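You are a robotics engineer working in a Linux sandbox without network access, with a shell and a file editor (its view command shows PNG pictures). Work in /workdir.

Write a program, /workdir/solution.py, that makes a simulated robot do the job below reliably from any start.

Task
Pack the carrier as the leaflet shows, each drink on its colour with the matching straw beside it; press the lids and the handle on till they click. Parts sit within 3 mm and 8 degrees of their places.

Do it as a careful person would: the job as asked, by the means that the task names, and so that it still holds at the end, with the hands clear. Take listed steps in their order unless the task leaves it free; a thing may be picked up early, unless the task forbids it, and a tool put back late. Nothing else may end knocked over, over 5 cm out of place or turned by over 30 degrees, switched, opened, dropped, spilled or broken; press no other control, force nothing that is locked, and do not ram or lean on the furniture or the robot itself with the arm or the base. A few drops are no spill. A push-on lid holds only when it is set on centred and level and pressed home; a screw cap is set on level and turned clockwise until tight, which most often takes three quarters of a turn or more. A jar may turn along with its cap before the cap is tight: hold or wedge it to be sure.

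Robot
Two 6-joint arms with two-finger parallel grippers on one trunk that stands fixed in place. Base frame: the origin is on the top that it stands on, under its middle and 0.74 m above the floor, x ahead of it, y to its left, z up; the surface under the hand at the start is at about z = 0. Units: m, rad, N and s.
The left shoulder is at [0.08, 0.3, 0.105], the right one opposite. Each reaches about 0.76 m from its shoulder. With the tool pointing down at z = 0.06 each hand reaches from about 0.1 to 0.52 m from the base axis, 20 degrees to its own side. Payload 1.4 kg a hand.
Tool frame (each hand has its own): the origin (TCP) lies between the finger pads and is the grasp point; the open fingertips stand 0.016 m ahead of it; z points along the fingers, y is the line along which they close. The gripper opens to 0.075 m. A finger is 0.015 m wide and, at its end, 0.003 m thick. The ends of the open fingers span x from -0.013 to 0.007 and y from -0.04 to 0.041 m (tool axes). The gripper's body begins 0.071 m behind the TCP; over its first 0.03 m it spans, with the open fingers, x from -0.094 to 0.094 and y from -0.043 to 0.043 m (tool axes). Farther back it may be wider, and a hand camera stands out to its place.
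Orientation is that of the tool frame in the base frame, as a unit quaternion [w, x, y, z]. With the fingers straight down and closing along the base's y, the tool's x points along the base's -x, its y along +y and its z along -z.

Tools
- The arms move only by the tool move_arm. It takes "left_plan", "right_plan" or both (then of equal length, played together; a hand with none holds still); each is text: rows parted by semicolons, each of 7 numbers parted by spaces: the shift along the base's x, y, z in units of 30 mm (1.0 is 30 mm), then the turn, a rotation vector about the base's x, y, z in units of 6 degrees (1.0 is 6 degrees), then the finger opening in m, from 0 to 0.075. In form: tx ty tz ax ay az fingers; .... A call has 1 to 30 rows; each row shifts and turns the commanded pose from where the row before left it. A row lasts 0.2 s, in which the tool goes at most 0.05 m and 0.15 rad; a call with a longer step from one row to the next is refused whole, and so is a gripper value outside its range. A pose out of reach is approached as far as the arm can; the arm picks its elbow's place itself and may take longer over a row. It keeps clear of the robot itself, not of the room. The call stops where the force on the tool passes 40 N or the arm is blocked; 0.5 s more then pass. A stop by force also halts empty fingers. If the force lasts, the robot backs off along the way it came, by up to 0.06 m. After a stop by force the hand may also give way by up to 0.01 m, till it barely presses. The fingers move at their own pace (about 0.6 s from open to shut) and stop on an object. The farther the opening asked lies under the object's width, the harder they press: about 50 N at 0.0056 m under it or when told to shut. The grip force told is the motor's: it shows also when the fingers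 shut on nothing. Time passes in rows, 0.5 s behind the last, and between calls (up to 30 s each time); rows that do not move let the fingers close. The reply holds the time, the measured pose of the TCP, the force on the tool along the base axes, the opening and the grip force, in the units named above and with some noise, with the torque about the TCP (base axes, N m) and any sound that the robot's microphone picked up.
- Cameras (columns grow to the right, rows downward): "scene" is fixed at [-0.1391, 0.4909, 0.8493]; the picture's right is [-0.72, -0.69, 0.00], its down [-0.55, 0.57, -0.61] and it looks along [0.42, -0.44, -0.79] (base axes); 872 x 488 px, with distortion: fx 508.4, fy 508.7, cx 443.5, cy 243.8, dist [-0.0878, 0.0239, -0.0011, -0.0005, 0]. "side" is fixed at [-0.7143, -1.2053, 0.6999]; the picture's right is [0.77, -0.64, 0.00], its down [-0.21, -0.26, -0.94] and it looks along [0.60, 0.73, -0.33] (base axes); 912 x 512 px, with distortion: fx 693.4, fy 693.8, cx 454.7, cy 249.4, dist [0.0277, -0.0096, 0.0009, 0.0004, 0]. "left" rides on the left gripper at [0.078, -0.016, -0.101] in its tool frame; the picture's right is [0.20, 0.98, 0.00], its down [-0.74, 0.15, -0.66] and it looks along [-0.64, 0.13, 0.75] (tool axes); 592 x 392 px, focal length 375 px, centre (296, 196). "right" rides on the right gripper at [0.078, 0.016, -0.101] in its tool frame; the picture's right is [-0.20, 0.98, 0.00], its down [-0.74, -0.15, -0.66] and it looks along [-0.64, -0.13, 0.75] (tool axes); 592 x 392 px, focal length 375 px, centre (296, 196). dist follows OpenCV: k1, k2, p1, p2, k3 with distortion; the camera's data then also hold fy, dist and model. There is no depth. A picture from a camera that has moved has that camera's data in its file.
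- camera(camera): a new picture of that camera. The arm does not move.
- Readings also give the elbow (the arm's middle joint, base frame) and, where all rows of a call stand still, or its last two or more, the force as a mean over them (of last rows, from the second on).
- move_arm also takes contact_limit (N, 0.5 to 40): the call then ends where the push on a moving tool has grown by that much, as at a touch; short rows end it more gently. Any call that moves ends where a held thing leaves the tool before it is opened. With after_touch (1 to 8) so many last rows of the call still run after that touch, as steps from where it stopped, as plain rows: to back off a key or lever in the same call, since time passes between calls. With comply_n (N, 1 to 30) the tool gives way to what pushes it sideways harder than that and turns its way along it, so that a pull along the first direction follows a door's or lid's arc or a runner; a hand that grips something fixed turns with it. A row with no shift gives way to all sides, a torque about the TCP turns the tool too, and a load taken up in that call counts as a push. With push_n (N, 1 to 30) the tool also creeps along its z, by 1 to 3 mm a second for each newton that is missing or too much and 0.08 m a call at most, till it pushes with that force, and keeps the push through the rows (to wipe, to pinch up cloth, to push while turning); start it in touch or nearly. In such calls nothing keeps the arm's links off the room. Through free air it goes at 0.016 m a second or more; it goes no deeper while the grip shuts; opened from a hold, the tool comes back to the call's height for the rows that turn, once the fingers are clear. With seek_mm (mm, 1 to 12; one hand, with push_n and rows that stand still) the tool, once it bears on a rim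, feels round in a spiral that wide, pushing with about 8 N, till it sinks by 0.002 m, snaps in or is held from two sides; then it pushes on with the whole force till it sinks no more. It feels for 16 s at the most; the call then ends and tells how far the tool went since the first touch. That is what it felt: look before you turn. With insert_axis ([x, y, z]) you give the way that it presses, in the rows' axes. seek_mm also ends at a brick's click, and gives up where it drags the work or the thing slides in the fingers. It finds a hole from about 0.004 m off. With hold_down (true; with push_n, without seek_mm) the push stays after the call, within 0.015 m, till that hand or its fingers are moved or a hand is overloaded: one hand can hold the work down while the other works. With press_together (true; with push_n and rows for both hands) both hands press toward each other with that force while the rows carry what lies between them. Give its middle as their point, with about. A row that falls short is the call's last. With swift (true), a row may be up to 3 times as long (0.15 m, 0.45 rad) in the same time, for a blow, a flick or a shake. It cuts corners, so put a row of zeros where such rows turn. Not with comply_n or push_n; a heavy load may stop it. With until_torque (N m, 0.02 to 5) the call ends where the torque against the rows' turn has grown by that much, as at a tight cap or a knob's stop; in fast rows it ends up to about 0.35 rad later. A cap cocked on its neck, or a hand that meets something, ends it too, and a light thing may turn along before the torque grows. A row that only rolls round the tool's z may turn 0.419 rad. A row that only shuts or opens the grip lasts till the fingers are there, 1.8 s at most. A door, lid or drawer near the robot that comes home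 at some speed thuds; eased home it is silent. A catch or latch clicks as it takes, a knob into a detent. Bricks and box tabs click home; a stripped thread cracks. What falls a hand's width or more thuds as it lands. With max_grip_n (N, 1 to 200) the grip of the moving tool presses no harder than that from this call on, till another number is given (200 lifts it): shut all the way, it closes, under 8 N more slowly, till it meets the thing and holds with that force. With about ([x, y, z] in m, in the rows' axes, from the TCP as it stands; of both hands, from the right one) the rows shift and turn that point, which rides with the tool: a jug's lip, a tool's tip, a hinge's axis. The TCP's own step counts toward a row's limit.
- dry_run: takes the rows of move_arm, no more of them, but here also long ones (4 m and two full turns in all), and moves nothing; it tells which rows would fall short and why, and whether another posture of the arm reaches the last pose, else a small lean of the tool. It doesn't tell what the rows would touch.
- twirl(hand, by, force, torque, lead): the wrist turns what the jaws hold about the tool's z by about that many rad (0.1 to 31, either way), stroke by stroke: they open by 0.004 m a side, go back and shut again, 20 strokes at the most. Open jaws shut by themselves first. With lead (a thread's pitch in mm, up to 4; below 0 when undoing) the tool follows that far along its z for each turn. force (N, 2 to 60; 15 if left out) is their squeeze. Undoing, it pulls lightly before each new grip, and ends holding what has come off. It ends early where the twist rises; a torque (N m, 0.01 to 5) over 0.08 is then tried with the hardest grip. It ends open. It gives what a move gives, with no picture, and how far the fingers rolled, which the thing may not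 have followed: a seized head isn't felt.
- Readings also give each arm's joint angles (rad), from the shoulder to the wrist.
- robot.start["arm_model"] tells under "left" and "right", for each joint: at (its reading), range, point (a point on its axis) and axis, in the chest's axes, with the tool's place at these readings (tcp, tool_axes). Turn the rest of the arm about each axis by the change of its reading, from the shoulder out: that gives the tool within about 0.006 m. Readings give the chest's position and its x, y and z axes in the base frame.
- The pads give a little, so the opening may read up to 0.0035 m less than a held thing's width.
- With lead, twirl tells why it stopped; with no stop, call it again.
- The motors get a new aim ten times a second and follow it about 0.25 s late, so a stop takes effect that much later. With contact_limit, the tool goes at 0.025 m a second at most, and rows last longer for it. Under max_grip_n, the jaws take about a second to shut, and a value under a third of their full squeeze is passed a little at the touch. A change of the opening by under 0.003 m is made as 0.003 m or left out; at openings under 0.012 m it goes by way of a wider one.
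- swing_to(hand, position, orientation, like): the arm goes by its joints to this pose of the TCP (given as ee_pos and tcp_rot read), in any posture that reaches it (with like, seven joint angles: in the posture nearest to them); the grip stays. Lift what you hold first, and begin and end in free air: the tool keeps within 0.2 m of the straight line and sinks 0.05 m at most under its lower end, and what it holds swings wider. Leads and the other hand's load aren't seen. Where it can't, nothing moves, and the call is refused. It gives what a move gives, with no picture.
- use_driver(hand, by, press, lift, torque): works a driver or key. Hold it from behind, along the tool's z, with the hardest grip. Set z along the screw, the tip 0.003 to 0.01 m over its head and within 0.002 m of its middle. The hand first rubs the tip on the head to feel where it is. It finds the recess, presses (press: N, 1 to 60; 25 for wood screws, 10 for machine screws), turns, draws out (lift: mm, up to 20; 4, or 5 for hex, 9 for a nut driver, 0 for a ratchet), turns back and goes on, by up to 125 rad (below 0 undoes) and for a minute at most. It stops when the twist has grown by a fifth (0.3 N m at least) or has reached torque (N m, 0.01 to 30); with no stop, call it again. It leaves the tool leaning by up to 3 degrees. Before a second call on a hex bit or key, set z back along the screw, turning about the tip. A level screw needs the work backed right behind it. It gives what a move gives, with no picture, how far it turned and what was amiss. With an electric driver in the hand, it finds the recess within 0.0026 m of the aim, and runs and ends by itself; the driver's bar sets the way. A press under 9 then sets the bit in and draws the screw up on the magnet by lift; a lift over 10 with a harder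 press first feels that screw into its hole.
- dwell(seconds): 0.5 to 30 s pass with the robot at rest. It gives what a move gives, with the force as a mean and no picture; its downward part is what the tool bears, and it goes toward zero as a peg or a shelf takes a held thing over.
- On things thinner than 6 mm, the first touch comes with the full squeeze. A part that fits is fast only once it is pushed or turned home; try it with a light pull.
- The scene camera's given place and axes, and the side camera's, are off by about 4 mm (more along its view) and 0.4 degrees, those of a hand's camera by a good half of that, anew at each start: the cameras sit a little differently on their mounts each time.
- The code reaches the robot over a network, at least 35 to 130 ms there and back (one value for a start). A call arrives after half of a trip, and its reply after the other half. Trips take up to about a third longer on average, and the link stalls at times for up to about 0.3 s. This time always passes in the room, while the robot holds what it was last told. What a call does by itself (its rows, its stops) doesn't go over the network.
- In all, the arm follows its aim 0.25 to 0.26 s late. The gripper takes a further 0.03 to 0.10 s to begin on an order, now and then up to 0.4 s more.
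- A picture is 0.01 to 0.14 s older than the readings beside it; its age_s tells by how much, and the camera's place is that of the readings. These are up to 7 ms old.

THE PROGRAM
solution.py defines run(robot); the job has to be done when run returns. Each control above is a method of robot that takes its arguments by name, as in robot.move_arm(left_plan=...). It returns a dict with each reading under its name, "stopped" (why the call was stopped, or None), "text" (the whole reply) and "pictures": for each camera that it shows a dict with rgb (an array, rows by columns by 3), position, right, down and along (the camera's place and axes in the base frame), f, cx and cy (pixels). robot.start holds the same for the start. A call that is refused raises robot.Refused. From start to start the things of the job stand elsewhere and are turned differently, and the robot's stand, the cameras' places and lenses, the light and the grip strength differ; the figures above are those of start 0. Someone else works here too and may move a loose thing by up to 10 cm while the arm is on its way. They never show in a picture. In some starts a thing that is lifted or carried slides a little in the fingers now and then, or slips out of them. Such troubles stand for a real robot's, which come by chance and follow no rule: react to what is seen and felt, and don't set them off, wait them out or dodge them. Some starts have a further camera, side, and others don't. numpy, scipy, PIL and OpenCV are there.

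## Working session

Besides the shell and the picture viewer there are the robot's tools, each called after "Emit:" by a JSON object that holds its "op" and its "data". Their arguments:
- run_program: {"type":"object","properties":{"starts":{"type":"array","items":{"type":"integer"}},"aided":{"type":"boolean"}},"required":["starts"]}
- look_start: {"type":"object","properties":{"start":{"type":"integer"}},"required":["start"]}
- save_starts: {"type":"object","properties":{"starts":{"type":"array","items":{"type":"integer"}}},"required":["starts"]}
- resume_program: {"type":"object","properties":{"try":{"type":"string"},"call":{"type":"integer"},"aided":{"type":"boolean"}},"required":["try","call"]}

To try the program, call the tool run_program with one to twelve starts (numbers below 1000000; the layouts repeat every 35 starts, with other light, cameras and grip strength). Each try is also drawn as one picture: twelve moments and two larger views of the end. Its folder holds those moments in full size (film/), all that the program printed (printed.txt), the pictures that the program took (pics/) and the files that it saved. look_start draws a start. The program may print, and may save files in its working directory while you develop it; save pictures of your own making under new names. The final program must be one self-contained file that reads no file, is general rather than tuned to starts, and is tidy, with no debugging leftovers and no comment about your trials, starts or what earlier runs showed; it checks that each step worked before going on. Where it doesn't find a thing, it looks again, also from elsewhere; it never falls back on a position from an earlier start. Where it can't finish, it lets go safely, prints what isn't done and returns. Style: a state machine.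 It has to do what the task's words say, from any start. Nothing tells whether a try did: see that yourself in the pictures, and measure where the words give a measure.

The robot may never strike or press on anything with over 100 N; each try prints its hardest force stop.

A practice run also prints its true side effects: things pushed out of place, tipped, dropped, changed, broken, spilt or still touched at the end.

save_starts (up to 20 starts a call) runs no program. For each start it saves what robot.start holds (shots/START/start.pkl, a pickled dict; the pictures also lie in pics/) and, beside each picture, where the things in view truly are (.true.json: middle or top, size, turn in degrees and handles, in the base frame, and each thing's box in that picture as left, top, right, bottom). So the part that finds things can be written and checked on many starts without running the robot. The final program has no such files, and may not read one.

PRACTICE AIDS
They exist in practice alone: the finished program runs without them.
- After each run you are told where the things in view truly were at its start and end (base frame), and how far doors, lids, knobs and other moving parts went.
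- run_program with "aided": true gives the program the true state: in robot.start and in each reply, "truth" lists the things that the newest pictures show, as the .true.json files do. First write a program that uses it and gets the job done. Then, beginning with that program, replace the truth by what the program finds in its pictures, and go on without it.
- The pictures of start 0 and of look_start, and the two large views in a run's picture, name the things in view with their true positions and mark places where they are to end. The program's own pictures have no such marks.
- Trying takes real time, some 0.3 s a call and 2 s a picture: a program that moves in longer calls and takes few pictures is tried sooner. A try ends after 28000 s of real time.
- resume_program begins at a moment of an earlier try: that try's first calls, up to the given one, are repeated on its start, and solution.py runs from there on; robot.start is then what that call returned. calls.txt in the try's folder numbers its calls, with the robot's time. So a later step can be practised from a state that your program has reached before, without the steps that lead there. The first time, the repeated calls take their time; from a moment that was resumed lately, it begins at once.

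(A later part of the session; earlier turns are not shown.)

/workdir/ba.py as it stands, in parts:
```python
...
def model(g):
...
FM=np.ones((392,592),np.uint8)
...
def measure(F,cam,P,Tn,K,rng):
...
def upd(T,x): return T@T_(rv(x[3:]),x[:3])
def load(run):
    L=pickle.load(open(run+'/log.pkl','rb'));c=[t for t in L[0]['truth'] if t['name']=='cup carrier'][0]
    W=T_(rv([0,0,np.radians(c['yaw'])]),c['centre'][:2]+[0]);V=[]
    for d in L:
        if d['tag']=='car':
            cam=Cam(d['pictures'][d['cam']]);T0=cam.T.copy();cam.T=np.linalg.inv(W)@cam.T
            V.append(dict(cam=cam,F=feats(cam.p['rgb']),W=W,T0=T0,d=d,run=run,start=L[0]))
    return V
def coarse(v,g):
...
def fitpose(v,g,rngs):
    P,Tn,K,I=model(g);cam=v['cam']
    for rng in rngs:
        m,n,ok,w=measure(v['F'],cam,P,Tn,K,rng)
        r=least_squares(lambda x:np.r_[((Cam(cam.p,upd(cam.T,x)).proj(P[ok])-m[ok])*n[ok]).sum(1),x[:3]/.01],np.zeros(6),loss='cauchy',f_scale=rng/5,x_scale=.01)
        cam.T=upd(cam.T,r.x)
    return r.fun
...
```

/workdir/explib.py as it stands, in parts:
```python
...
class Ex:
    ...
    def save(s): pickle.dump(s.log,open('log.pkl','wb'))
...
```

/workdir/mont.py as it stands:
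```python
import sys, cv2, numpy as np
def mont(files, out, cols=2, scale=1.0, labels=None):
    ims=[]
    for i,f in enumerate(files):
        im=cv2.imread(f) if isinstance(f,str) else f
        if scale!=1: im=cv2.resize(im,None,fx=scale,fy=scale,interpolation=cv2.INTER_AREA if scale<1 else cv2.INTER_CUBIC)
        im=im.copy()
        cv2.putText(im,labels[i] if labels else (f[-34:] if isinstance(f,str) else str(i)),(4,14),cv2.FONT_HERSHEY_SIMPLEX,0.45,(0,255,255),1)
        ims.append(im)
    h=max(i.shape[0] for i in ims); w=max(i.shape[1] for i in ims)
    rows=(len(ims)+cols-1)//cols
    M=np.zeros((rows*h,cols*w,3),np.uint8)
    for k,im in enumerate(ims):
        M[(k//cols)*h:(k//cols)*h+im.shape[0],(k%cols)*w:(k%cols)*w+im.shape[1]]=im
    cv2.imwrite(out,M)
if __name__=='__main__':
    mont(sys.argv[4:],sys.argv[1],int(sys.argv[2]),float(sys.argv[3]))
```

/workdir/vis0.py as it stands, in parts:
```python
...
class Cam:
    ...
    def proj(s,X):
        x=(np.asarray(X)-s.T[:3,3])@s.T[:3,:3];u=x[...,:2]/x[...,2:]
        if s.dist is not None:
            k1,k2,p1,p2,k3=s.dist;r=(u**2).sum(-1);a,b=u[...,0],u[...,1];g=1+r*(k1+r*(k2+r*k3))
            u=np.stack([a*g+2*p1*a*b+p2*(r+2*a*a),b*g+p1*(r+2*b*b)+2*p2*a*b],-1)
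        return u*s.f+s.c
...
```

```bash
cd /workdir && cat kin.py explib.py e3.py vis0.py
```

```text
import numpy as np
from scipy.spatial.transform import Rotation as Rot
def rv(v): return Rot.from_rotvec(v).as_matrix()
def logR(R): return Rot.from_matrix(R).as_rotvec()
def quatR(q): return Rot.from_quat([q[1],q[2],q[3],q[0]]).as_matrix()
def T_(R,p):
    T=np.eye(4);T[:3,:3]=R;T[:3,3]=p;return T
J6=[0,1,3,4,5,6]
class Kin:
    def __init__(s,m,chest):
        s.at=np.array(m['at'])[J6]; s.rng=np.array(m['range'])[J6]
        s.pt=np.array(m['point'])[J6]+chest; a=np.array(m['axis'])[J6]; s.ax=a/np.linalg.norm(a,axis=1)[:,None]
        u,_,v=np.linalg.svd(np.array(m['tool_axes']).T)
        s.T0=T_(u@v,np.array(m['tcp'])+chest)
    def fk(s,q,jac=False):
        T=np.eye(4);A=[];P=[]
        for i in range(6):
            A.append(T[:3,:3]@s.ax[i]);P.append(T[:3,:3]@s.pt[i]+T[:3,3])
            R=rv(s.ax[i]*(q[i]-s.at[i]));T=T@T_(R,s.pt[i]-R@s.pt[i])
        T=T@s.T0
        if jac:
            A=np.array(A);P=np.array(P)
            return T,np.vstack([np.cross(A,T[:3,3]-P).T,A.T]),P
        return T
    def ik(s,T,q0,it=50):
        q=np.array(q0,float)
        for _ in range(it):
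            F,J,_p=s.fk(q,True)
            e=np.r_[T[:3,3]-F[:3,3],logR(T[:3,:3]@F[:3,:3].T)]
            if np.abs(e).max()<1e-6:break
            d=np.linalg.solve(J.T@J+1e-5*np.eye(6),J.T@e)
            q=np.clip(q+d*min(1,0.4/np.abs(d).max()),s.rng[:,0],s.rng[:,1])
        return q,np.abs(e).max()
import pickle,time
DOWN=np.array([[-1.,0,0],[0,1,0],[0,0,-1]])
def orient(az,lean,roll):
    return rv([0,0,np.radians(az)])@rv([0,-np.radians(lean),0])@DOWN@rv([0,0,np.radians(roll)])
class Ex:
    def __init__(s,robot):
        s.robot=robot;st=robot.start;s.log=[];s.r=st
        s.k={h:Kin(st['arm_model'][h],np.array([0,0,.105])) for h in('left','right')}
        s.qc={h:np.array(st[h+'_joint angles'])[J6] for h in s.k}
        s.Tc={h:T_(quatR(st[h+'_tcp_rot']),st[h+'_ee_pos']) for h in s.k}
        s.g={h:0.075 for h in s.k}
        s.rec('start',st)
    def rec(s,tag,r,**kw):
        d={k:v for k,v in r.items() if k!='pictures'}
        d['pictures']={c:{a:b for a,b in p.items()} for c,p in r.get('pictures',{}).items()}
        d.update(tag=tag,qc={h:v.copy() for h,v in s.qc.items()},Tc={h:v.copy() for h,v in s.Tc.items()},**kw)
        s.log.append(d)
    def save(s): pickle.dump(s.log,open('log.pkl','wb'))
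    def row(s,h,T):
        d=(T[:3,3]-s.Tc[h][:3,3])/0.03;a=np.degrees(logR(T[:3,:3]@s.Tc[h][:3,:3].T))/6
        s.Tc[h]=T.copy()
        return ' '.join('%.5f'%v for v in np.r_[d,a,s.g[h]])
    def send(s,h,rows,tag='',**kw):
        for i in range(0,len(rows),30):
            r=s.robot.move_arm(**{h+'_plan':';'.join(rows[i:i+30])},**kw)
            s.r=r;s.rec(tag,r,hand=h)
            ex=[l for l in r['text'].split('\n') if not l.split(':')[0].replace('left_','').replace('right_','') in('time','ee_pos','tcp_rot','wrist_force','mean force','wrist_torque','opening','gripper_force','joint angles','elbow','head pan, tilt','chest position','chest axes') and 'joints allow' not in l]
            if ex or r['stopped']: print(tag,r['time'],r['stopped'],ex)
        return r
    def goq(s,h,q,tag='',dp=0.035,da=0.12,**kw):
        q=np.array(q,float);q0=s.qc[h]
        Ts=[s.k[h].fk(q0+(q-q0)*t) for t in np.linspace(0,1,9)]
        L=max(np.linalg.norm(b[:3,3]-a[:3,3]) for a,b in zip(Ts,Ts[1:]))*8;A=max(np.linalg.norm(logR(b[:3,:3]@a[:3,:3].T)) for a,b in zip(Ts,Ts[1:]))*8
        n=int(max(L/dp,A/da))+1
        rows=[s.row(h,s.k[h].fk(q0+(q-q0)*(i+1)/n)) for i in range(n)]
        s.qc[h]=q
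        return s.send(h,rows,tag,**kw)
    def pose(s,h,p,lean,roll):
        b=s.k[h].pt[0];az=np.degrees(np.arctan2(p[1]-b[1],p[0]-b[0]))
        return T_(orient(az,lean,roll),p)
    def go(s,h,p,lean=0,roll=0,tag='',**kw):
        q,e=s.k[h].ik(s.pose(h,p,lean,roll),s.qc[h])
        if e>1e-4: print('no ik',h,p,lean,roll,e);return None
        return s.goq(h,q,tag,**kw)
    def line(s,h,T,tag='',dp=0.02,da=0.1,extra=0,**kw):
        T0=s.Tc[h].copy();d=T[:3,3]-T0[:3,3];a=logR(T[:3,:3]@T0[:3,:3].T)
        n=int(max(np.linalg.norm(d)/dp,np.linalg.norm(a)/da))+1
        rows=[s.row(h,T_(rv(a*(i+1)/n)@T0[:3,:3],T0[:3,3]+d*(i+1)/n)) for i in range(n)]
        rows+=[s.row(h,T) for _ in range(extra)]
        s.qc[h]=s.k[h].ik(T,s.qc[h])[0]
        return s.send(h,rows,tag,**kw)
    def shift(s,h,d,**kw):
        T=s.Tc[h].copy();T[:3,3]+=d;return s.line(h,T,**kw)
    def grip(s,h,g,tag='',**kw):
        s.g[h]=g;return s.send(h,[s.row(h,s.Tc[h])],tag,**kw)
    def pic(s,c,tag=''):
        r=s.robot.camera(camera=c);s.rec(tag,r,cam=c,last={k:v for k,v in s.r.items() if k not in('pictures','truth')});return r
def run(robot):
    x=Ex(robot);rng=np.random.default_rng(1)
    th=robot.start['truth'];c=np.array([t for t in th if t['name']=='cup carrier'][0]['centre'])
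    PR=np.array([[0,0,.016],[0,.04,.016],[0,-.04,.016],[.095,0,-.09],[-.094,.05,-.07],[-.094,-.05,-.07],[.01,.06,-.06],[.01,-.06,-.06],[-.044,0,-.2],[-.11,0,-.17]])
    def safe(h,q):
        T,J,P=x.k[h].fk(q,True);p=np.vstack([PR@T[:3,:3].T+T[:3,3],P[3:]-[0,0,.04]])
        zmin=np.where((p[:,1]<c[1]-.15),.19,np.where(p[:,1]>c[1]+.1,.125,.085))
        return (p[:,2]>zmin).all() and (p[:,0]<.5).all() and (p[:,0]>.12).all() and abs(p[:,1]).max()<.6
    def pathok(h,a,b): return all(safe(h,a+(b-a)*t) for t in np.linspace(0,1,15))
    x.shift('right',[-.03,0,.02]);x.go('right',[.36,-.3,.24],25,0);x.go('left',[.36,.3,.24],25,0)
    park={'left':np.array([-.7,0,1.2,.9,1.57,0]),'right':np.array([-.7,0,1.2,.9,1.57,0])}
    for h in park: x.goq(h,park[h])
    for h,sg in(('left',1),('right',-1)):
        Q=[];k=x.k[h];cp=np.array([.078,-.016*sg,-.101]);al=np.array([-.643,.133*sg,.754]);dn=np.array([-.739,.153*sg,-.656])
        while len(Q)<(36 if h=='left' else 20):
            q=np.array([rng.uniform(.1,1.2),rng.uniform(-.7,1.1),rng.uniform(.4,2.3),rng.uniform(.2,1.45),1.57+rng.uniform(-.8,.8),rng.uniform(-1.9,1.9)])
            T=k.fk(q);d=c-T[:3,:3]@cp-T[:3,3];D=np.linalg.norm(d);d=d/D
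            if .14<D<.33 and d[2]<-.55 and d@T[:3,:3]@(al*.99-.15*dn)>.96 and safe(h,q): Q.append(q)
        mid=np.array([.6,0,1.2,1.0,1.57,0]);x.goq(h,mid)
        while Q:
            Q.sort(key=lambda q:np.abs((q-x.qc[h])*[1,1,1,1,1,.5]).max());q=Q.pop(min(len(Q)-1,rng.integers(3)))
            if not pathok(h,x.qc[h],q):
                if not(pathok(h,x.qc[h],mid) and pathok(h,mid,q)):continue
                x.goq(h,mid)
            x.goq(h,q);x.grip(h,.075);x.pic(h,'car')
        x.goq(h,mid);x.goq(h,park[h])
    x.pic('scene','scene');x.save()
import numpy as np, cv2, pickle
from kin import *
np.set_printoptions(precision=4,suppress=True,linewidth=220)
class Cam:
    def __init__(s,p,T=None):
        if T is None:
            u,_,v=np.linalg.svd(np.array([p['right'],p['down'],p['along']]).T);T=T_(u@v,p['position'])
        s.T=T;s.f=np.array([p['f'],p.get('fy',p['f'])]);s.c=np.array([p['cx'],p['cy']])-0.5;s.dist=np.array(p['dist'],float) if 'dist' in p else None;s.p=p
    def proj(s,X):
        x=(np.asarray(X)-s.T[:3,3])@s.T[:3,:3];u=x[...,:2]/x[...,2:]
        if s.dist is not None:
            k1,k2,p1,p2,k3=s.dist;r=(u**2).sum(-1);a,b=u[...,0],u[...,1];g=1+r*(k1+r*(k2+r*k3))
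            u=np.stack([a*g+2*p1*a*b+p2*(r+2*a*a),b*g+p1*(r+2*b*b)+2*p2*a*b],-1)
        return u*s.f+s.c
    def ray(s,uv):
        u=(np.array(uv,float).reshape(-1,2)-s.c)/s.f
        if s.dist is not None: u=cv2.undistortPoints(u[:,None],np.eye(3),s.dist)[:,0]
        return np.c_[u,np.ones(len(u))]@s.T[:3,:3].T
    def onz(s,uv,z):
        d=s.ray(uv);return s.T[:3,3]+d*((z-s.T[2,3])/d[:,2])[:,None]
```

```bash
cd /workdir && cat ba.py ba2.py an3.py reach.py
```

```text
from vis0 import *
from scipy.optimize import least_squares
from scipy.ndimage import map_coordinates, gaussian_filter1d
from mont import mont
import sys
def rrect(cx,cy,hx,hy,r,z,n=8,m=(0,0)):
    P=[];Tn=[]
    for k,(sx,sy) in enumerate([(1,1),(-1,1),(-1,-1),(1,-1)]):
        a=(k+(np.arange(n)+.5)/n)*np.pi/2
        P.append(np.c_[cx+sx*(hx-r)+r*np.cos(a),cy+sy*(hy-r)+r*np.sin(a)]);Tn.append(np.c_[-np.sin(a),np.cos(a)])
        mm=m[k%2]
        if mm:
            t=(np.arange(mm)+.5)/mm*2-1
            if k%2==0: P.append(np.c_[cx-sx*t*(hx-r),np.full(mm,cy+sy*hy)]);Tn.append(np.tile([-sx,0],(mm,1)))
            else: P.append(np.c_[np.full(mm,cx+sx*hx),cy-sy*t*(hy-r)]);Tn.append(np.tile([0,-sy],(mm,1)))
    P=np.vstack(P);Tn=np.vstack(Tn)
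    return np.c_[P,np.full(len(P),z)],np.c_[Tn,np.zeros(len(P))]
G=dict(wx=.061,wy=.043,wr=.0265,wz=.02,sx=.11,sy=.066,sr=.0095,bx=.105,br=.017,bz=.015,hy=.067,ha=.0095,hb=.0095,hr=.004,hz=.022,ia=.0145,ib=.0385,ir=.004,iz=.022,dr=.019,dz=.004,oz=.014,ow=.0012,orr=.011)
names=list(G)
def model(g):
    g=dict(zip(names,g));C=[]
    for a in(1,-1):
        for b in(1,-1):
            C.append((0,)+rrect(a*g['wx'],b*g['wy'],g['wr'],g['wr'],g['wr'],g['wz'],12))
            C.append((1,)+rrect(a*g['wx'],b*g['wy'],g['dr'],g['dr'],g['dr'],g['dz'],8))
            C.append((0,)+rrect(a*g['sx'],b*g['sy'],g['sr'],g['sr'],g['sr'],.043,5))
        C.append((0,)+rrect(0,a*g['hy'],g['ha'],g['hb'],g['hr'],g['hz'],2,(4,4)))
    C.append((0,)+rrect(g['bx'],0,g['br'],g['br'],g['br'],g['bz'],8))
    C.append((0,)+rrect(0,0,g['ia'],g['ib'],g['ir'],g['iz'],2,(6,18)))
    C.append((2,)+rrect(0,0,.131,.086,g['orr'],g['oz'],4,(40,26)))
    return np.vstack([c[1] for c in C]),np.vstack([c[2] for c in C]),np.concatenate([np.full(len(c[1]),c[0]) for c in C]),np.concatenate([np.full(len(c[1]),i) for i,c in enumerate(C)])
FM=np.ones((392,592),np.uint8)
cv2.fillPoly(FM,[np.array([(180,108),(192,120),(180,260),(140,392),(0,392),(0,245),(140,150)]),np.array([(402,145),(450,200),(592,320),(592,392),(295,392),(305,362),(378,360),(380,170)])],0)
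def feats(rgb):
    f=rgb.astype(np.float32);L=np.log(f.mean(2)+15)
    s=f.sum(2)+30;teal=(np.minimum(f[...,1],f[...,2]*1.1)-f[...,0])/s*3
    ch=np.sqrt(((f[...,1]-f[...,2])/s)**2+(np.maximum(0,f[...,0]-f[...,1])/s)**2)*3
    return L,ch,teal
def measure(F,cam,P,Tn,K,rng):
    u=cam.proj(P);t=cam.proj(P+Tn*1e-4)-u;t/=np.linalg.norm(t,axis=1)[:,None];n=np.c_[-t[:,1],t[:,0]]
    ok=(u[:,0]>4)&(u[:,0]<587)&(u[:,1]>4)&(u[:,1]<387)&(((P-cam.T[:3,3])@cam.T[:3,2])>0.02)
    ok[ok]&=FM[u[ok,1].astype(int),u[ok,0].astype(int)]>0
    s=np.arange(-rng-4,rng+4.1,.5);S=np.zeros((len(P),len(s)))
    for k in range(3):
        i=ok&(K==k);pr=0
        for o in(-1.5,0,1.5):
            g=u[i,None]+s[None,:,None]*n[i,None]+o*t[i,None];pr=pr+map_coordinates(F[k],[g[...,1],g[...,0]],order=1,mode='nearest')/3
        if k==0:S[i]=-gaussian_filter1d(pr,2,order=2)*12
        else:S[i]=-gaussian_filter1d(pr,2,order=1)*6
    S[:,:8]=0;S[:,-8:]=0
    j=(S*np.exp(-.5*(s/rng)**2)).argmax(1).clip(1,len(s)-2);a=np.arange(len(P));v=S[a,j]
    d=s[j]+.5*np.clip(.5*(S[a,j-1]-S[a,j+1])/np.minimum(S[a,j-1]-2*v+S[a,j+1],-1e-9),-1,1)
    ok&=v>0.08
    return u+n*d[:,None],n,ok,v
def upd(T,x): return T@T_(rv(x[3:]),x[:3])
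def load(run):
    L=pickle.load(open(run+'/log.pkl','rb'));c=[t for t in L[0]['truth'] if t['name']=='cup carrier'][0]
    W=T_(rv([0,0,np.radians(c['yaw'])]),c['centre'][:2]+[0]);V=[]
    for d in L:
        if d['tag']=='car':
            cam=Cam(d['pictures'][d['cam']]);T0=cam.T.copy();cam.T=np.linalg.inv(W)@cam.T
            V.append(dict(cam=cam,F=feats(cam.p['rgb']),W=W,T0=T0,d=d,run=run,start=L[0]))
    return V
def coarse(v,g):
    P,Tn,K,I=model(g);cam=v['cam'];L=cv2.GaussianBlur(v['F'][0],(0,0),1.2)
    ridge=np.clip((L-cv2.GaussianBlur(L,(0,0),3))*8,0,1)*(cv2.GaussianBlur(v['F'][2],(0,0),3)>.15)*FM
    ridge=cv2.GaussianBlur(ridge.astype(np.float32),(0,0),2);ridge-=cv2.GaussianBlur(ridge,(0,0),8)
    best=(-1,)
    for dz in(-.008,0,.008):
      for rz in np.radians(np.arange(-6,7,2)):
        c=Cam(cam.p,upd(cam.T,np.array([0,0,dz,0,0,rz])));u=np.round(c.proj(P[K==0])).astype(int)
        u=u[(u[:,0]>=0)&(u[:,0]<592)&(u[:,1]>=0)&(u[:,1]<392)];t=np.zeros((392,592),np.float32);t[u[:,1],u[:,0]]=1
        m=cv2.matchTemplate(cv2.copyMakeBorder(ridge,70,70,70,70,0),t,cv2.TM_CCORR);y,x=np.unravel_index(m.argmax(),m.shape)
        if m.max()>best[0]:best=(m.max(),c,np.array([x-70,y-70]))
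    _,c,sh=best;u=c.proj(P[K==0]);ok=(u[:,0]>=0)&(u[:,0]<592)&(u[:,1]>=0)&(u[:,1]<392)
    r=least_squares(lambda x:np.r_[(Cam(cam.p,upd(c.T,x)).proj(P[K==0][ok])-u[ok]-sh).ravel()/10,x[:3]/.005],np.zeros(6))
    cam.T=upd(c.T,r.x)
def fitpose(v,g,rngs):
    P,Tn,K,I=model(g);cam=v['cam']
    for rng in rngs:
        m,n,ok,w=measure(v['F'],cam,P,Tn,K,rng)
        r=least_squares(lambda x:np.r_[((Cam(cam.p,upd(cam.T,x)).proj(P[ok])-m[ok])*n[ok]).sum(1),x[:3]/.01],np.zeros(6),loss='cauchy',f_scale=rng/5,x_scale=.01)
        cam.T=upd(cam.T,r.x)
    return r.fun
def draw(v,g,sc=1):
    P,Tn,K,I=model(g);im=cv2.resize(v['cam'].p['rgb'][...,::-1],None,fx=sc,fy=sc,interpolation=cv2.INTER_CUBIC)
    for u in v['cam'].proj(P):
        if abs(u).max()<1000: cv2.circle(im,tuple(np.round((u+.5)*sc-.5).astype(int)),1 if sc>1 else 0,(0,0,255),-1)
    return im
if __name__=='__main__':
    V=sum([load('runs/005_start%d'%i) for i in(2,37,5)],[]);g=np.array(list(G.values()))
    for v in V: coarse(v,g);f=fitpose(v,g,[12,10,8,6,4,4]);v['q']=np.mean(abs(f)<1.2);v['n']=len(f)
    print([(round(v['q'],2),v['n']) for v in V])
    for it in range(6):
        rng=[5,4,3,3,2,2][it]
        U=[v for v in V if v['q']>.45 and v['n']>150]
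        P,Tn,K,I=model(g);A=np.zeros((len(g),)*2);b=np.zeros(len(g))
        dP=[(model(g+np.eye(len(g))[i]*1e-5)[0]-P)/1e-5 for i in range(len(g))]
        for v in U:
            cam=v['cam'];m,n,ok,w=measure(v['F'],cam,P,Tn,K,rng);res=lambda c,P:((c.proj(P[ok])-m[ok])*n[ok]).sum(1)
            r=res(cam,P);Jg=np.array([(res(cam,P+d*1e-6)-r)/1e-6 for d in dP]).T;Jp=np.array([(res(Cam(cam.p,upd(cam.T,e*1e-6)),P)-r)/1e-6 for e in np.eye(6)]).T
            w=1/(1+(r/(rng/4))**2);H=np.linalg.inv(Jp.T@(Jp*w[:,None]));B=Jg.T@(Jp*w[:,None])
            A+=Jg.T@(Jg*w[:,None])-B@H@B.T;b+=Jg.T@(w*r)-B@H@(Jp.T@(w*r))
        g=g-np.linalg.solve(A+np.eye(len(g))*1e5,b)
        for v in V: f=fitpose(v,g,[rng+2,rng]);v['q']=np.mean(abs(f)<1.0);v['n']=len(f)
        print(len(U),dict(zip(names,np.round(g*1000,2).tolist())))
    print([(round(float(v['q']),2),v['n']) for v in V])
    pickle.dump((g,V),open('ba.pkl','wb'))
    mont([draw(V[i],g,1.5) for i in(1,3,8,9)],'view/m1.png',2)
from ba import *
g,V=pickle.load(open('ba.pkl','rb'))
for it in range(14):
    rng=[6,6,6,5,5,4,4,3,3,3,2,2,2,2][it]
    U=[v for v in V if v['q']>.45 and v['n']>150]
    P,Tn,K,I=model(g);A=np.zeros((len(g),)*2);b=np.zeros(len(g))
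    dP=[(model(g+np.eye(len(g))[i]*1e-5)[0]-P)/1e-5 for i in range(len(g))]
    for v in U:
        cam=v['cam'];m,n,ok,w=measure(v['F'],cam,P,Tn,K,rng);res=lambda c,P:((c.proj(P[ok])-m[ok])*n[ok]).sum(1)
        r=res(cam,P);Jg=np.array([(res(cam,P+d*1e-6)-r)/1e-6 for d in dP]).T;Jp=np.array([(res(Cam(cam.p,upd(cam.T,e*1e-6)),P)-r)/1e-6 for e in np.eye(6)]).T
        w=1/(1+(r/(rng/3))**2);H=np.linalg.inv(Jp.T@(Jp*w[:,None]));B=Jg.T@(Jp*w[:,None])
        A+=Jg.T@(Jg*w[:,None])-B@H@B.T;b+=Jg.T@(w*r)-B@H@(Jp.T@(w*r))
    g=g-np.linalg.solve(A+np.eye(len(g))*1e5,b)
    for v in U: f=fitpose(v,g,[rng+2,rng]);v['q']=np.mean(abs(f)<1.0);v['n']=len(f)
    if it%3==1: print(len(U),np.round(g*1000,2).tolist())
print(dict(zip(names,np.round(g*1000,2).tolist())))
pickle.dump((g,V),open('ba2.pkl','wb'))
ims=[]
for v in V:
    for a in(1,-1):
        for b in (1,-1):
            X=np.array([a*.11,b*.066,.043]);u=v['cam'].proj(X)
            if v['n']>150 and 45<u[0]<547 and 45<u[1]<347 and FM[int(u[1]),int(u[0])]:
                im=draw(v,g,4);x,y=(u*4).astype(int);ims.append((np.linalg.norm(X-v['cam'].T[:3,3]),im[y-170:y+170,x-170:x+170]))
ims.sort(key=lambda t:t[0]);mont([i for _,i in ims[:20:2]],'view/m1.png',5)
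from ba import *
g,V=pickle.load(open('ba2.pkl','rb'))
np.set_printoptions(precision=1)
Rx=np.array([[0.2030,0.9792,0],[-0.7387,0.1531,-0.6564],[-0.6427,0.1332,0.7544]]).T;u,_,w=np.linalg.svd(Rx);X=T_(u@w,[.078,-.0162,-.101])
def grav(k,q):
    T,J,P=k.fk(q,True);A=J[3:].T
    com=[(1,(P[1]+P[2])/2,1.2),(2,(P[2]+P[3])/2,1.0),(3,P[4],.4),(4,P[5],.4),(5,T[:3,3]+T[:3,:3]@[.05,0,-.1],.7)]
    return np.array([sum(m*9.81*np.cross(c-P[j],[0,0,-1])@A[j] for i,c,m in com if i>=j) for j in range(6)])
for run in sorted(set(v['run'] for v in V)):
    U=[v for v in V if v['run']==run and v['n']>150];k=Kin(U[0]['start']['arm_model']['left'],np.array([0,0,.105]))
    D=[]
    for v in U:
        q,_=k.ik(v['T0']@np.linalg.inv(X),v['d']['qc']['left'])
        D.append((q,v['cam'].T,v['W'],v['d']['qc']['left']-q,grav(k,q)))
    def res(x,use):
        r=[]
        for q,Tc,W,lag,gr in D:
            dq=x[:6]+use[0]*x[12:18]*gr+use[1]*x[18:24]*np.tanh(lag/.008)+use[2]*(x[28:34]*np.sin(q)+x[34:40]*np.cos(q))
            T=upd(k.fk(q+dq),x[6:12])@X
            Tt=Tc.copy();Tt[:3,3]=(Tt[:3,3]-[0,0,.043])*(.992+x[27])+[0,0,.043];Tt=upd(W,np.array([x[24],x[25],0,0,0,x[26]]))@Tt
            E=np.linalg.inv(T@np.linalg.inv(X))@Tt@np.linalg.inv(X)
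            r.append(np.r_[E[:3,3]*1000,np.degrees(logR(E[:3,:3]))*4])
        return np.r_[np.ravel(r),x/np.array([.08]*6+[.005]*3+[.01]*3+[.01]*6+[.01]*6+[.0005,.0005,.006,.02]+[.02]*12)*.5]
    print(run)
    for use in[(0,0,0),(1,0,0),(0,1,0),(1,1,0),(1,0,1),(1,1,1)]:
        r=least_squares(res,np.zeros(40),args=(use,),x_scale=.01);R=r.fun[:-40].reshape(-1,6)
        x=r.x*1000
        print(use,'rms',np.round(np.sqrt((R**2).mean(0))/[1,1,1,4,4,4],2).tolist(),'dq',x[:6],'he',x[6:12],'g',x[12:18],'bl',x[18:24],x[24:28])
    print(x[28:40])
print(np.array([d[4] for d in D]))
import numpy as np,json
# batched analytic IK in right-arm sign convention
L1,L2a,L2b,L3,L4,OFF=.264,.245,.06,.074,.1663,.044
L2=np.hypot(L2a,L2b);PH=np.arctan2(L2b,L2a)
def ik(T,by):
    R=T[...,:3,:3];W=T[...,:3,3]-L4*R[...,2]-OFF*R[...,0]-[.06,by,.105]
    q1=np.arctan2(W[...,1],W[...,0]);r=np.hypot(W[...,0],W[...,1])-.02
    c,s=np.cos(q1),np.sin(q1);z=R[...,2];zr=z[...,0]*c+z[...,1]*s;zt=-z[...,0]*s+z[...,1]*c
    p=np.arctan2(-z[...,2],zr);q5=np.arcsin(np.clip(zt,-1,1))
    a=r-L3*np.cos(p);b=W[...,2]+L3*np.sin(p);D=np.hypot(a,b)
    ce=(D*D-L1**2-L2**2)/(2*L1*L2);e=np.arccos(np.clip(ce,-1,1))
    up=np.arctan2(b,a)+np.arctan2(L2*np.sin(e),L1+L2*np.cos(e))
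    q2=np.pi/2-up;q3=e+PH;q4=p-(q2+q3-np.pi/2)
    x0=np.stack([-np.sin(p)*c,-np.sin(p)*s,-np.cos(p)],-1);y0=np.cross(z,x0)
    q6=np.arctan2((R[...,0]*y0).sum(-1),(R[...,0]*x0).sum(-1))
    q=np.stack([q1,q2,q3,q4,q5,q6],-1)
    m=np.min([np.where(ce<1,e-.2,-1),q2+1.536,3.054-q3,1.536-abs(q4),1.536-abs(q5),2.059-abs(q6)],0)
    return q,m
def pose(p,az,lam):
    az,lam=np.broadcast_arrays(az,lam);T=np.zeros(az.shape+(4,4));c,s,cl,sl=np.cos(az),np.sin(az),np.cos(lam),np.sin(lam)
    T[...,:3,0]=np.stack([-cl*c,-cl*s,-sl],-1);T[...,:3,1]=np.stack([-s,c,0*s],-1);T[...,:3,2]=np.stack([sl*c,sl*s,-cl],-1);T[...,:3,3]=p;T[...,3,3]=1
    return T
if __name__=='__main__':
    import pickle
    from kin import *
    s=pickle.load(open('shots/2/start.pkl','rb'))
    for h,by in(('left',.3),('right',-.3)):
        k=Kin(s['arm_model'][h],np.array([0,0,.105]));q=np.array([.3,.4,1.2,.9,1.2,.5]);print(q,ik(k.fk(q),by)[0].round(4))
    lam=np.radians(np.arange(-10,91,5));AZ=np.radians(np.arange(0,360,10))
    def ok(p,zs,by,az):
        return np.all([ik(pose([p[0],p[1],z],np.array(az)[:,None],lam[None]),by)[1]>.09 for z in zs],0).any(0)
    def rng(m): return '%d..%d'%(round(np.degrees(lam[m][0])),round(np.degrees(lam[m][-1]))) if m.any() else '-'
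    def lo(m): return str(round(np.degrees(lam[m][0]))) if m.any() else '-'
    for n in list(range(14))+list(range(15,35))+[49]:
        th=json.load(open(f'shots/{n}/pics/000_scene.true.json'))['things'];g=lambda k:[t for t in th if k in t['name']]
        c=g('cup carrier')[0];a=np.radians(c['yaw']);C=lambda x,y:np.array(c['centre'][:2])+[x*np.cos(a)-y*np.sin(a),x*np.sin(a)+y*np.cos(a)]
        S=[(-1,1),(1,1),(-1,-1),(1,-1)];o='%2d y%4d yaw%5d '%(n,c['centre'][1]*1000,c['yaw'])
        o+='cup '+','.join(lo(ok(C(x*.06,y*.043),[.065,.1],.3,AZ)&ok(t['centre'],[.06,.1],.3,AZ)) for (x,y),t in zip(S,g('jelly')))
        t=g('pack')[0];ya=np.radians(t['yaw']);o+=' pack '+rng(ok(t['centre'],[.07,.1],.3,[ya+np.pi/2,ya-np.pi/2])&ok(C(0,0),[.075,.11],.3,[a+np.pi/2,a-np.pi/2]))
        o+=' lidR '+','.join(lo(ok(C(x*.06,y*.043),[.1,.13],-.3,AZ)) for x,y in S)+' lidLpick '+','.join(lo(ok(t['centre'],[.02,.05],.3,AZ)) for t in g('lid'))
        o+=' strR '+','.join(lo(ok(C(x*.11,y*.065),[.09,.135],-.3,AZ)&ok(t['centre'],[.085,.125],-.3,AZ)) for (x,y),t in zip(S,g('straw')))
        o+=' strL '+','.join(lo(ok(C(x*.11,y*.065),[.09,.135],.3,AZ)) for (x,y),t in zip(S,g('straw')))
        t=g('handle')[0]
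        o+=' hR '+rng(ok(t['centre'],[.135,.16],-.3,[0,np.pi])&ok(C(0,0),[.14,.17],-.3,[a+np.pi/2,a-np.pi/2]))+' hL '+rng(ok(t['centre'],[.135,.16],.3,[0,np.pi]))+' / '+rng(ok(C(0,0),[.14,.17],.3,[a+np.pi/2,a-np.pi/2]))
        print(o)
```

```bash
cd /workdir && cat > an5.py <<'EOF'
from ba import *
import sys
g,_=pickle.load(open('ba2.pkl','rb'));del _
np.save('g.npy',g);print(dict(zip(names,np.round(g*1000,2).tolist())))
EOF
python an5.py; rm -f ba.pkl ba2.pkl; cat runs/007_start2/printed.txt | head -30; ls runs/007_start2 runs/007_start2/pics | head -30; cat mont.py tags.py; cat shots/2/pics/000_scene.true.json | head -c 3000
```

```text
{'wx': 60.59, 'wy': 42.7, 'wr': 26.48, 'wz': 26.85, 'sx': 110.25, 'sy': 65.56, 'sr': 9.07, 'bx': 106.35, 'br': 17.0, 'bz': 22.77, 'hy': 67.5, 'ha': 9.88, 'hb': 8.83, 'hr': 5.23, 'hz': 22.98, 'ia': 14.03, 'ib': 37.81, 'ir': 5.46, 'iz': 24.86, 'dr': 18.73, 'dz': 7.93, 'oz': 18.38, 'ow': 1.2, 'orr': 14.47}
runs/007_start2:
calls.txt
film
film.png
log.pkl
pics
printed.txt
solution.py

runs/007_start2/pics:
000_left.json
000_left.png
000_right.json
000_right.png
000_scene.json
000_scene.png
000_side.json
000_side.png
011_left.json
011_left.png
015_left.json
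015_left.png
018_left.json
018_left.png
022_left.json
022_left.png
025_left.json
025_left.png
028_left.json
028_left.png
import sys, cv2, numpy as np
def mont(files, out, cols=2, scale=1.0, labels=None):
    ims=[]
    for i,f in enumerate(files):
        im=cv2.imread(f) if isinstance(f,str) else f
        if scale!=1: im=cv2.resize(im,None,fx=scale,fy=scale,interpolation=cv2.INTER_AREA if scale<1 else cv2.INTER_CUBIC)
        im=im.copy()
        cv2.putText(im,labels[i] if labels else (f[-34:] if isinstance(f,str) else str(i)),(4,14),cv2.FONT_HERSHEY_SIMPLEX,0.45,(0,255,255),1)
        ims.append(im)
    h=max(i.shape[0] for i in ims); w=max(i.shape[1] for i in ims)
    rows=(len(ims)+cols-1)//cols
    M=np.zeros((rows*h,cols*w,3),np.uint8)
    for k,im in enumerate(ims):
        M[(k//cols)*h:(k//cols)*h+im.shape[0],(k%cols)*w:(k%cols)*w+im.shape[1]]=im
    cv2.imwrite(out,M)
if __name__=='__main__':
    mont(sys.argv[4:],sys.argv[1],int(sys.argv[2]),float(sys.argv[3]))
import pickle,sys
from mont import mont
def pics(run,tag,cam=None):
    L=pickle.load(open(run+'/log.pkl','rb'))
    return [(i,d) for i,d in enumerate(L) if d['tag']==tag and d['pictures'] and (cam is None or d['cam']==cam)]
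if __name__=='__main__':
    D=pics(sys.argv[1],sys.argv[2],sys.argv[5] if len(sys.argv)>5 else None)
    mont([d['pictures'][d['cam']]['rgb'][...,::-1] for i,d in D],'view/m1.png',int(sys.argv[3]),float(sys.argv[4]),[str(i) for i,d in D])
{"time_s": 0.0, "things": [{"name": "cup carrier", "centre": [0.342, 0.084, 0.022], "size": [0.262, 0.172, 0.043], "yaw": 171.0, "tilt": 0, "foot_top_z": [0.0, 0.043], "box": [384, 156, 493, 271]}, {"name": "jelly drink", "centre": [0.245, 0.293, 0.046], "size": [0.054, 0.054, 0.085], "yaw": -85.0, "tilt": 0, "foot_top_z": [0.003, 0.088], "box": [315, 201, 349, 243]}, {"name": "wide straw", "centre": [0.47, -0.285, 0.078], "size": [0.012, 0.012, 0.15], "yaw": -90.0, "tilt": 0, "foot_top_z": [0.003, 0.153], "box": [603, 142, 632, 186]}, {"name": "jelly drink", "centre": [0.321, 0.415, 0.046], "size": [0.054, 0.054, 0.085], "yaw": -85.0, "tilt": 0, "foot_top_z": [0.003, 0.088], "box": [294, 168, 310, 207]}, {"name": "wide straw", "centre": [0.47, -0.195, 0.078], "size": [0.012, 0.012, 0.15], "yaw": -90.0, "tilt": 0, "foot_top_z": [0.003, 0.153], "box": [565, 136, 590, 180]}, {"name": "jelly drink", "centre": [0.33, 0.3, 0.046], "size": [0.054, 0.054, 0.085], "yaw": -85.0, "tilt": 0, "foot_top_z": [0.003, 0.088], "box": [326, 170, 358, 210]}, {"name": "wide straw", "centre": [0.47, -0.33, 0.078], "size": [0.012, 0.012, 0.15], "yaw": -90.0, "tilt": 0, "foot_top_z": [0.003, 0.153], "box": [623, 154, 650, 189]}, {"name": "jelly drink", "centre": [0.236, 0.408, 0.046], "size": [0.054, 0.054, 0.085], "yaw": -85.0, "tilt": 0, "foot_top_z": [0.003, 0.088]}, {"name": "wide straw", "centre": [0.47, -0.24, 0.078], "size": [0.012, 0.012, 0.15], "yaw": -90.0, "tilt": 0, "foot_top_z": [0.003, 0.153], "box": [585, 139, 611, 183]}, {"name": "tall ice pack",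 "centre": [0.416, 0.422, 0.038], "size": [0.022, 0.07, 0.07], "yaw": -85.0, "tilt": 0, "foot_top_z": [0.003, 0.073], "box": [296, 139, 320, 180]}, {"name": "syrup bottle", "centre": [0.425, 0.308, 0.039], "size": [0.028, 0.028, 0.072], "yaw": -85.0, "tilt": 0, "foot_top_z": [0.003, 0.075], "box": [347, 148, 364, 176]}, {"name": "drink lid", "centre": [0.265, -0.207, 0.014], "size": [0.06, 0.06, 0.022], "yaw": -90.0, "tilt": 0, "foot_top_z": [0.003, 0.025], "box": [558, 247, 587, 274]}, {"name": "drink lid", "centre": [0.265, -0.295, 0.014], "size": [0.06, 0.06, 0.022], "yaw": -90.0, "tilt": 0, "foot_top_z": [0.003, 0.025], "box": [600, 253, 629, 280]}, {"name": "drink lid", "centre": [0.36, -0.207, 0.014], "size": [0.06, 0.06, 0.022], "yaw": -90.0, "tilt": 0, "foot_top_z": [0.003, 0.025], "box": [558, 211, 586, 235]}, {"name": "drink lid", "centre": [0.36, -0.295, 0.014], "size": [0.06, 0.06, 0.022], "yaw": -90.0, "tilt": 0, "foot_top_z": [0.003, 0.025], "box": [597, 217, 625, 241]}, {"name": "carrier handle", "centre": [0.38, -0.38, 0.074], "size": [0.018, 0.15, 0.142], "yaw": -90.0, "tilt": 0, "foot_top_z": [0.003, 0.145], "box": [640, 166, 692, 255]}]}
```

```bash
cd /workdir && python tags.py runs/007_start25 car 7 0.45 && echo ok
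```

```text
ok
```

View /workdir/view/m1.png

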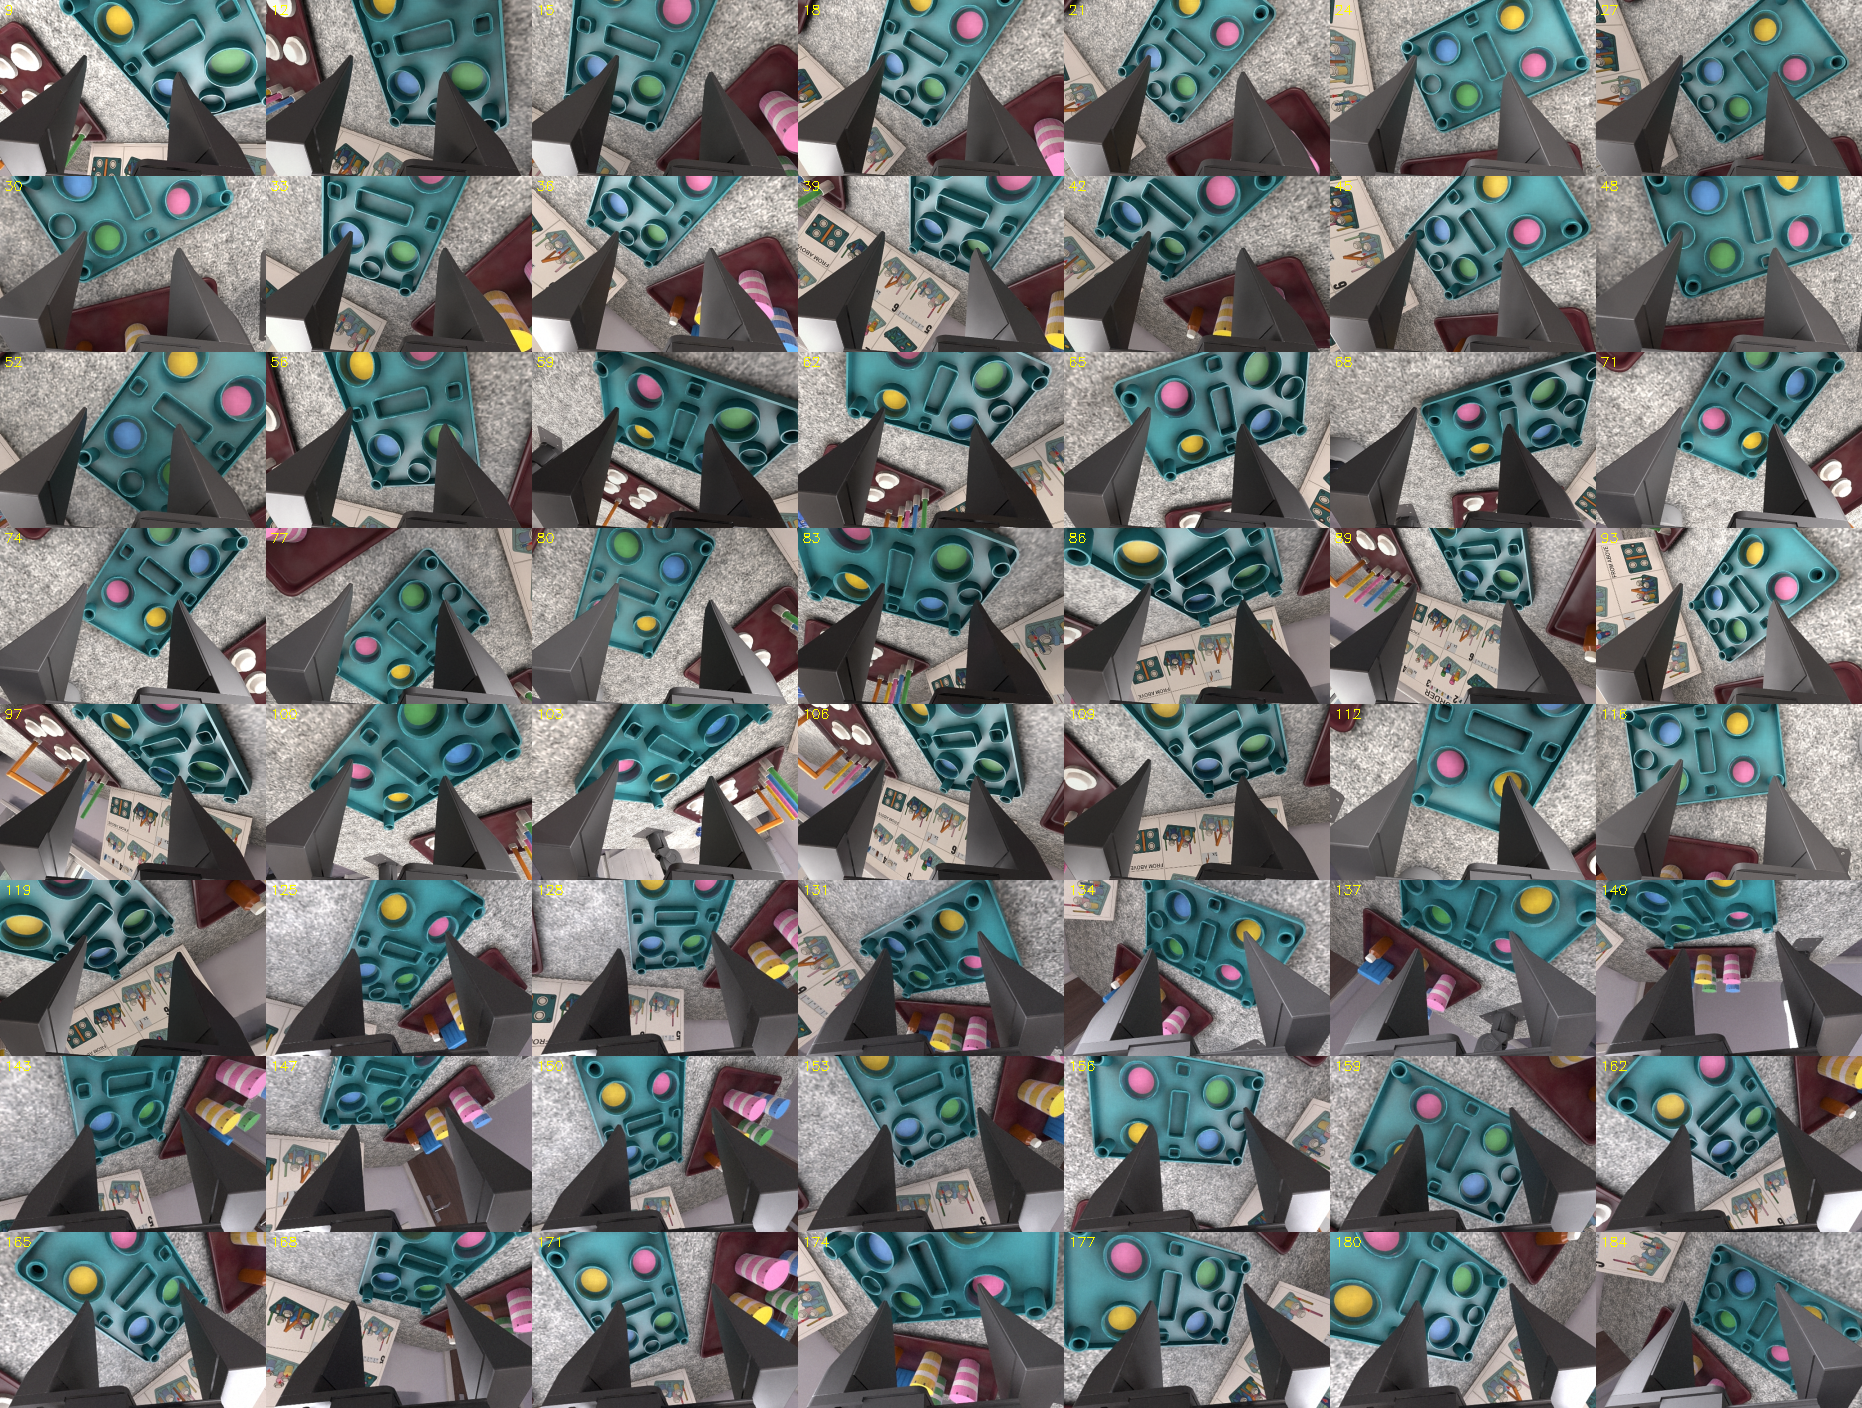

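```bash
cd /workdir && cat > an6.py <<'EOF'
import ba
from ba import *
import sys
g=np.load('g.npy');FML=ba.FM.copy();out=[]
for run in sys.argv[2:]:
    V=load(run)
    for v in V:
        h=v['d']['cam'];ba.FM=FML if h=='left' else FML[:,::-1].copy()
        T0=v['cam'].T.copy();best=None
        try:
            coarse(v,g);f=fitpose(v,g,[12,10,8,6,4,3,2]);q=np.mean(abs(f[:-3])<1.0);n=len(f)
        except Exception as e: q=0;n=0
        P,Tn,K,I=model(g);cam=v['cam'];H=None
        if n>50:
            m,nn,ok,w=measure(v['F'],cam,P,Tn,K,2);res=lambda c:((c.proj(P[ok])-m[ok])*nn[ok]).sum(1);r=res(cam)
            Jp=np.array([(res(Cam(cam.p,upd(cam.T,e*1e-6)))-r)/1e-6 for e in np.eye(6)]).T;H=Jp.T@Jp
        d=v['d'];out.append(dict(run=run,h=h,q=q,n=n,Tc=v['cam'].T,W=v['W'],T0=v['T0'],qc=d['qc'][h],last=d['last'],H=H,am=v['start']['arm_model'][h]))
    print(run,[(round(float(o['q']),2),o['n']) for o in out if o['run']==run]);del V
pickle.dump(out,open(sys.argv[1],'wb'))
EOF
(python an6.py f1.pkl runs/007_start2 runs/007_start37 runs/005_start2 > o1.txt &  python an6.py f2.pkl runs/007_start8 runs/007_start25 runs/005_start5 runs/005_start37 > o2.txt; wait; cat o1.txt o2.txt)
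```

```text
runs/007_start2 [(0.9, 448), (0.88, 439), (0.89, 503), (0.88, 401), (0.88, 396), (0.83, 389), (0.85, 318), (0.91, 379), (0.87, 481), (0.91, 508), (0.9, 522), (0.94, 481), (0.84, 470), (0.92, 455), (0.82, 421), (0.89, 504), (0.95, 481), (0.86, 309), (0.83, 463), (0.89, 541), (0.85, 438), (0.9, 521), (0.94, 453), (0.95, 573), (0.89, 553), (0.92, 450), (0.91, 530), (0.87, 366), (0.86, 410), (0.95, 478), (0.93, 441), (0.91, 456), (0.9, 385), (0.99, 410), (0.84, 548), (0.96, 425), (0.9, 442), (0.88, 431), (0.91, 393), (0.87, 439), (0.85, 501), (0.89, 511), (0.95, 535), (0.87, 567), (0.93, 455), (0.93, 397), (0.92, 504), (0.95, 513), (0.89, 566), (0.92, 479), (0.91, 407), (0.83, 474), (0.97, 460), (0.97, 398), (0.87, 557), (0.85, 415)]
runs/007_start37 [(0.93, 466), (0.95, 447), (0.87, 513), (0.88, 420), (0.87, 433), (0.84, 412), (0.86, 342), (0.9, 420), (0.83, 474), (0.87, 511), (0.88, 539), (0.9, 513), (0.84, 500), (0.89, 464), (0.84, 439), (0.89, 512), (0.91, 519), (0.85, 329), (0.84, 481), (0.9, 548), (0.85, 463), (0.91, 545), (0.94, 475), (0.94, 572), (0.88, 590), (0.9, 480), (0.9, 548), (0.87, 402), (0.86, 436), (0.96, 506), (0.91, 458), (0.91, 456), (0.9, 411), (0.93, 438), (0.87, 554), (0.97, 443), (0.89, 417), (0.88, 423), (0.92, 374), (0.87, 423), (0.87, 485), (0.9, 515), (0.95, 535), (0.89, 558), (0.97, 460), (0.91, 399), (0.9, 499), (0.89, 511), (0.87, 558), (0.9, 492), (0.87, 400), (0.85, 456), (0.9, 455), (0.94, 402), (0.86, 535), (0.83, 403)]
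runs/005_start2 [(0.87, 319), (0.9, 495), (0.9, 433), (0.82, 389), (0.97, 473), (0.89, 496), (0.93, 440), (0.88, 380), (0.85, 272), (0.85, 425), (0.92, 255), (0.85, 302), (0.94, 341), (0.92, 443), (0.89, 352), (0.96, 466), (0.67, 45), (nan, 3)]
runs/007_start8 [(0.92, 507), (0.97, 475), (0.96, 517), (0.84, 428), (0.85, 483), (0.9, 473), (0.88, 423), (0.95, 402), (0.9, 544), (0.93, 485), (0.93, 541), (0.94, 366), (0.94, 486), (0.89, 559), (0.91, 535), (0.88, 560), (0.94, 467), (0.97, 341), (0.85, 409), (0.94, 394), (0.91, 555), (0.95, 361), (0.94, 502), (0.9, 467), (0.92, 486), (0.97, 389), (0.97, 420), (0.93, 529), (0.89, 575), (0.92, 481), (0.91, 465), (0.95, 539), (0.89, 465), (0.91, 550), (0.84, 528), (0.94, 449), (0.79, 355), (0.85, 492), (0.88, 490), (0.83, 344), (0.83, 549), (0.87, 462), (0.9, 429), (0.86, 468), (0.85, 507), (0.87, 535), (0.86, 434), (0.79, 559), (0.87, 397), (0.86, 566), (0.86, 428), (0.93, 499), (0.91, 458), (0.89, 437), (0.96, 448), (0.94, 482)]
runs/007_start25 [(0.95, 393), (0.95, 363), (0.89, 391), (0.92, 494), (0.9, 529), (0.9, 578), (0.91, 571), (0.98, 397), (0.91, 390), (0.92, 401), (0.91, 387), (0.92, 421), (0.9, 531), (0.92, 457), (0.93, 408), (0.91, 412), (0.81, 445), (0.9, 465), (0.91, 540), (0.9, 534), (0.93, 487), (0.89, 504), (0.95, 498), (0.84, 477), (0.86, 476), (0.94, 454), (0.97, 379), (0.94, 588), (0.87, 433), (0.93, 461), (0.76, 406), (0.98, 371), (0.89, 415), (0.9, 319), (0.92, 493), (0.97, 421), (0.86, 508), (0.95, 480), (0.87, 527), (0.84, 565), (0.81, 402), (0.86, 495), (0.88, 370), (0.83, 394), (0.94, 521), (0.92, 441), (0.9, 570), (0.91, 526), (0.9, 518), (0.9, 517), (0.89, 458), (0.96, 508), (0.93, 417), (0.9, 538), (0.89, 460), (0.81, 504)]
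runs/005_start5 [(0.86, 311), (0.86, 463), (0.81, 443), (0.85, 411), (0.8, 376), (0.93, 454), (0.9, 433), (0.96, 358), (0.93, 367), (0.89, 260), (0.84, 431), (0.94, 314), (0.82, 352), (0.88, 398), (0.9, 446), (0.87, 277), (0.91, 484), (0.76, 24), (nan, 3)]
runs/005_start37 [(0.83, 339), (0.9, 510), (0.85, 419), (0.86, 377), (0.96, 502), (0.9, 522), (0.9, 460), (0.86, 411), (0.83, 298), (0.8, 439), (0.92, 291), (0.84, 331), (0.89, 379), (0.92, 454), (0.89, 374), (0.95, 476), (0.69, 57), (nan, 3)]
numpy/_core/fromnumeric.py:3860: RuntimeWarning: Mean of empty slice.
  return _methods._mean(a, axis=axis, dtype=dtype,
numpy/_core/_methods.py:144: RuntimeWarning: invalid value encountered in scalar divide
  ret = ret.dtype.type(ret / rcount)
numpy/_core/fromnumeric.py:3860: RuntimeWarning: Mean of empty slice.
  return _methods._mean(a, axis=axis, dtype=dtype,
numpy/_core/_methods.py:144: RuntimeWarning: invalid value encountered in scalar divide
  ret = ret.dtype.type(ret / rcount)
```

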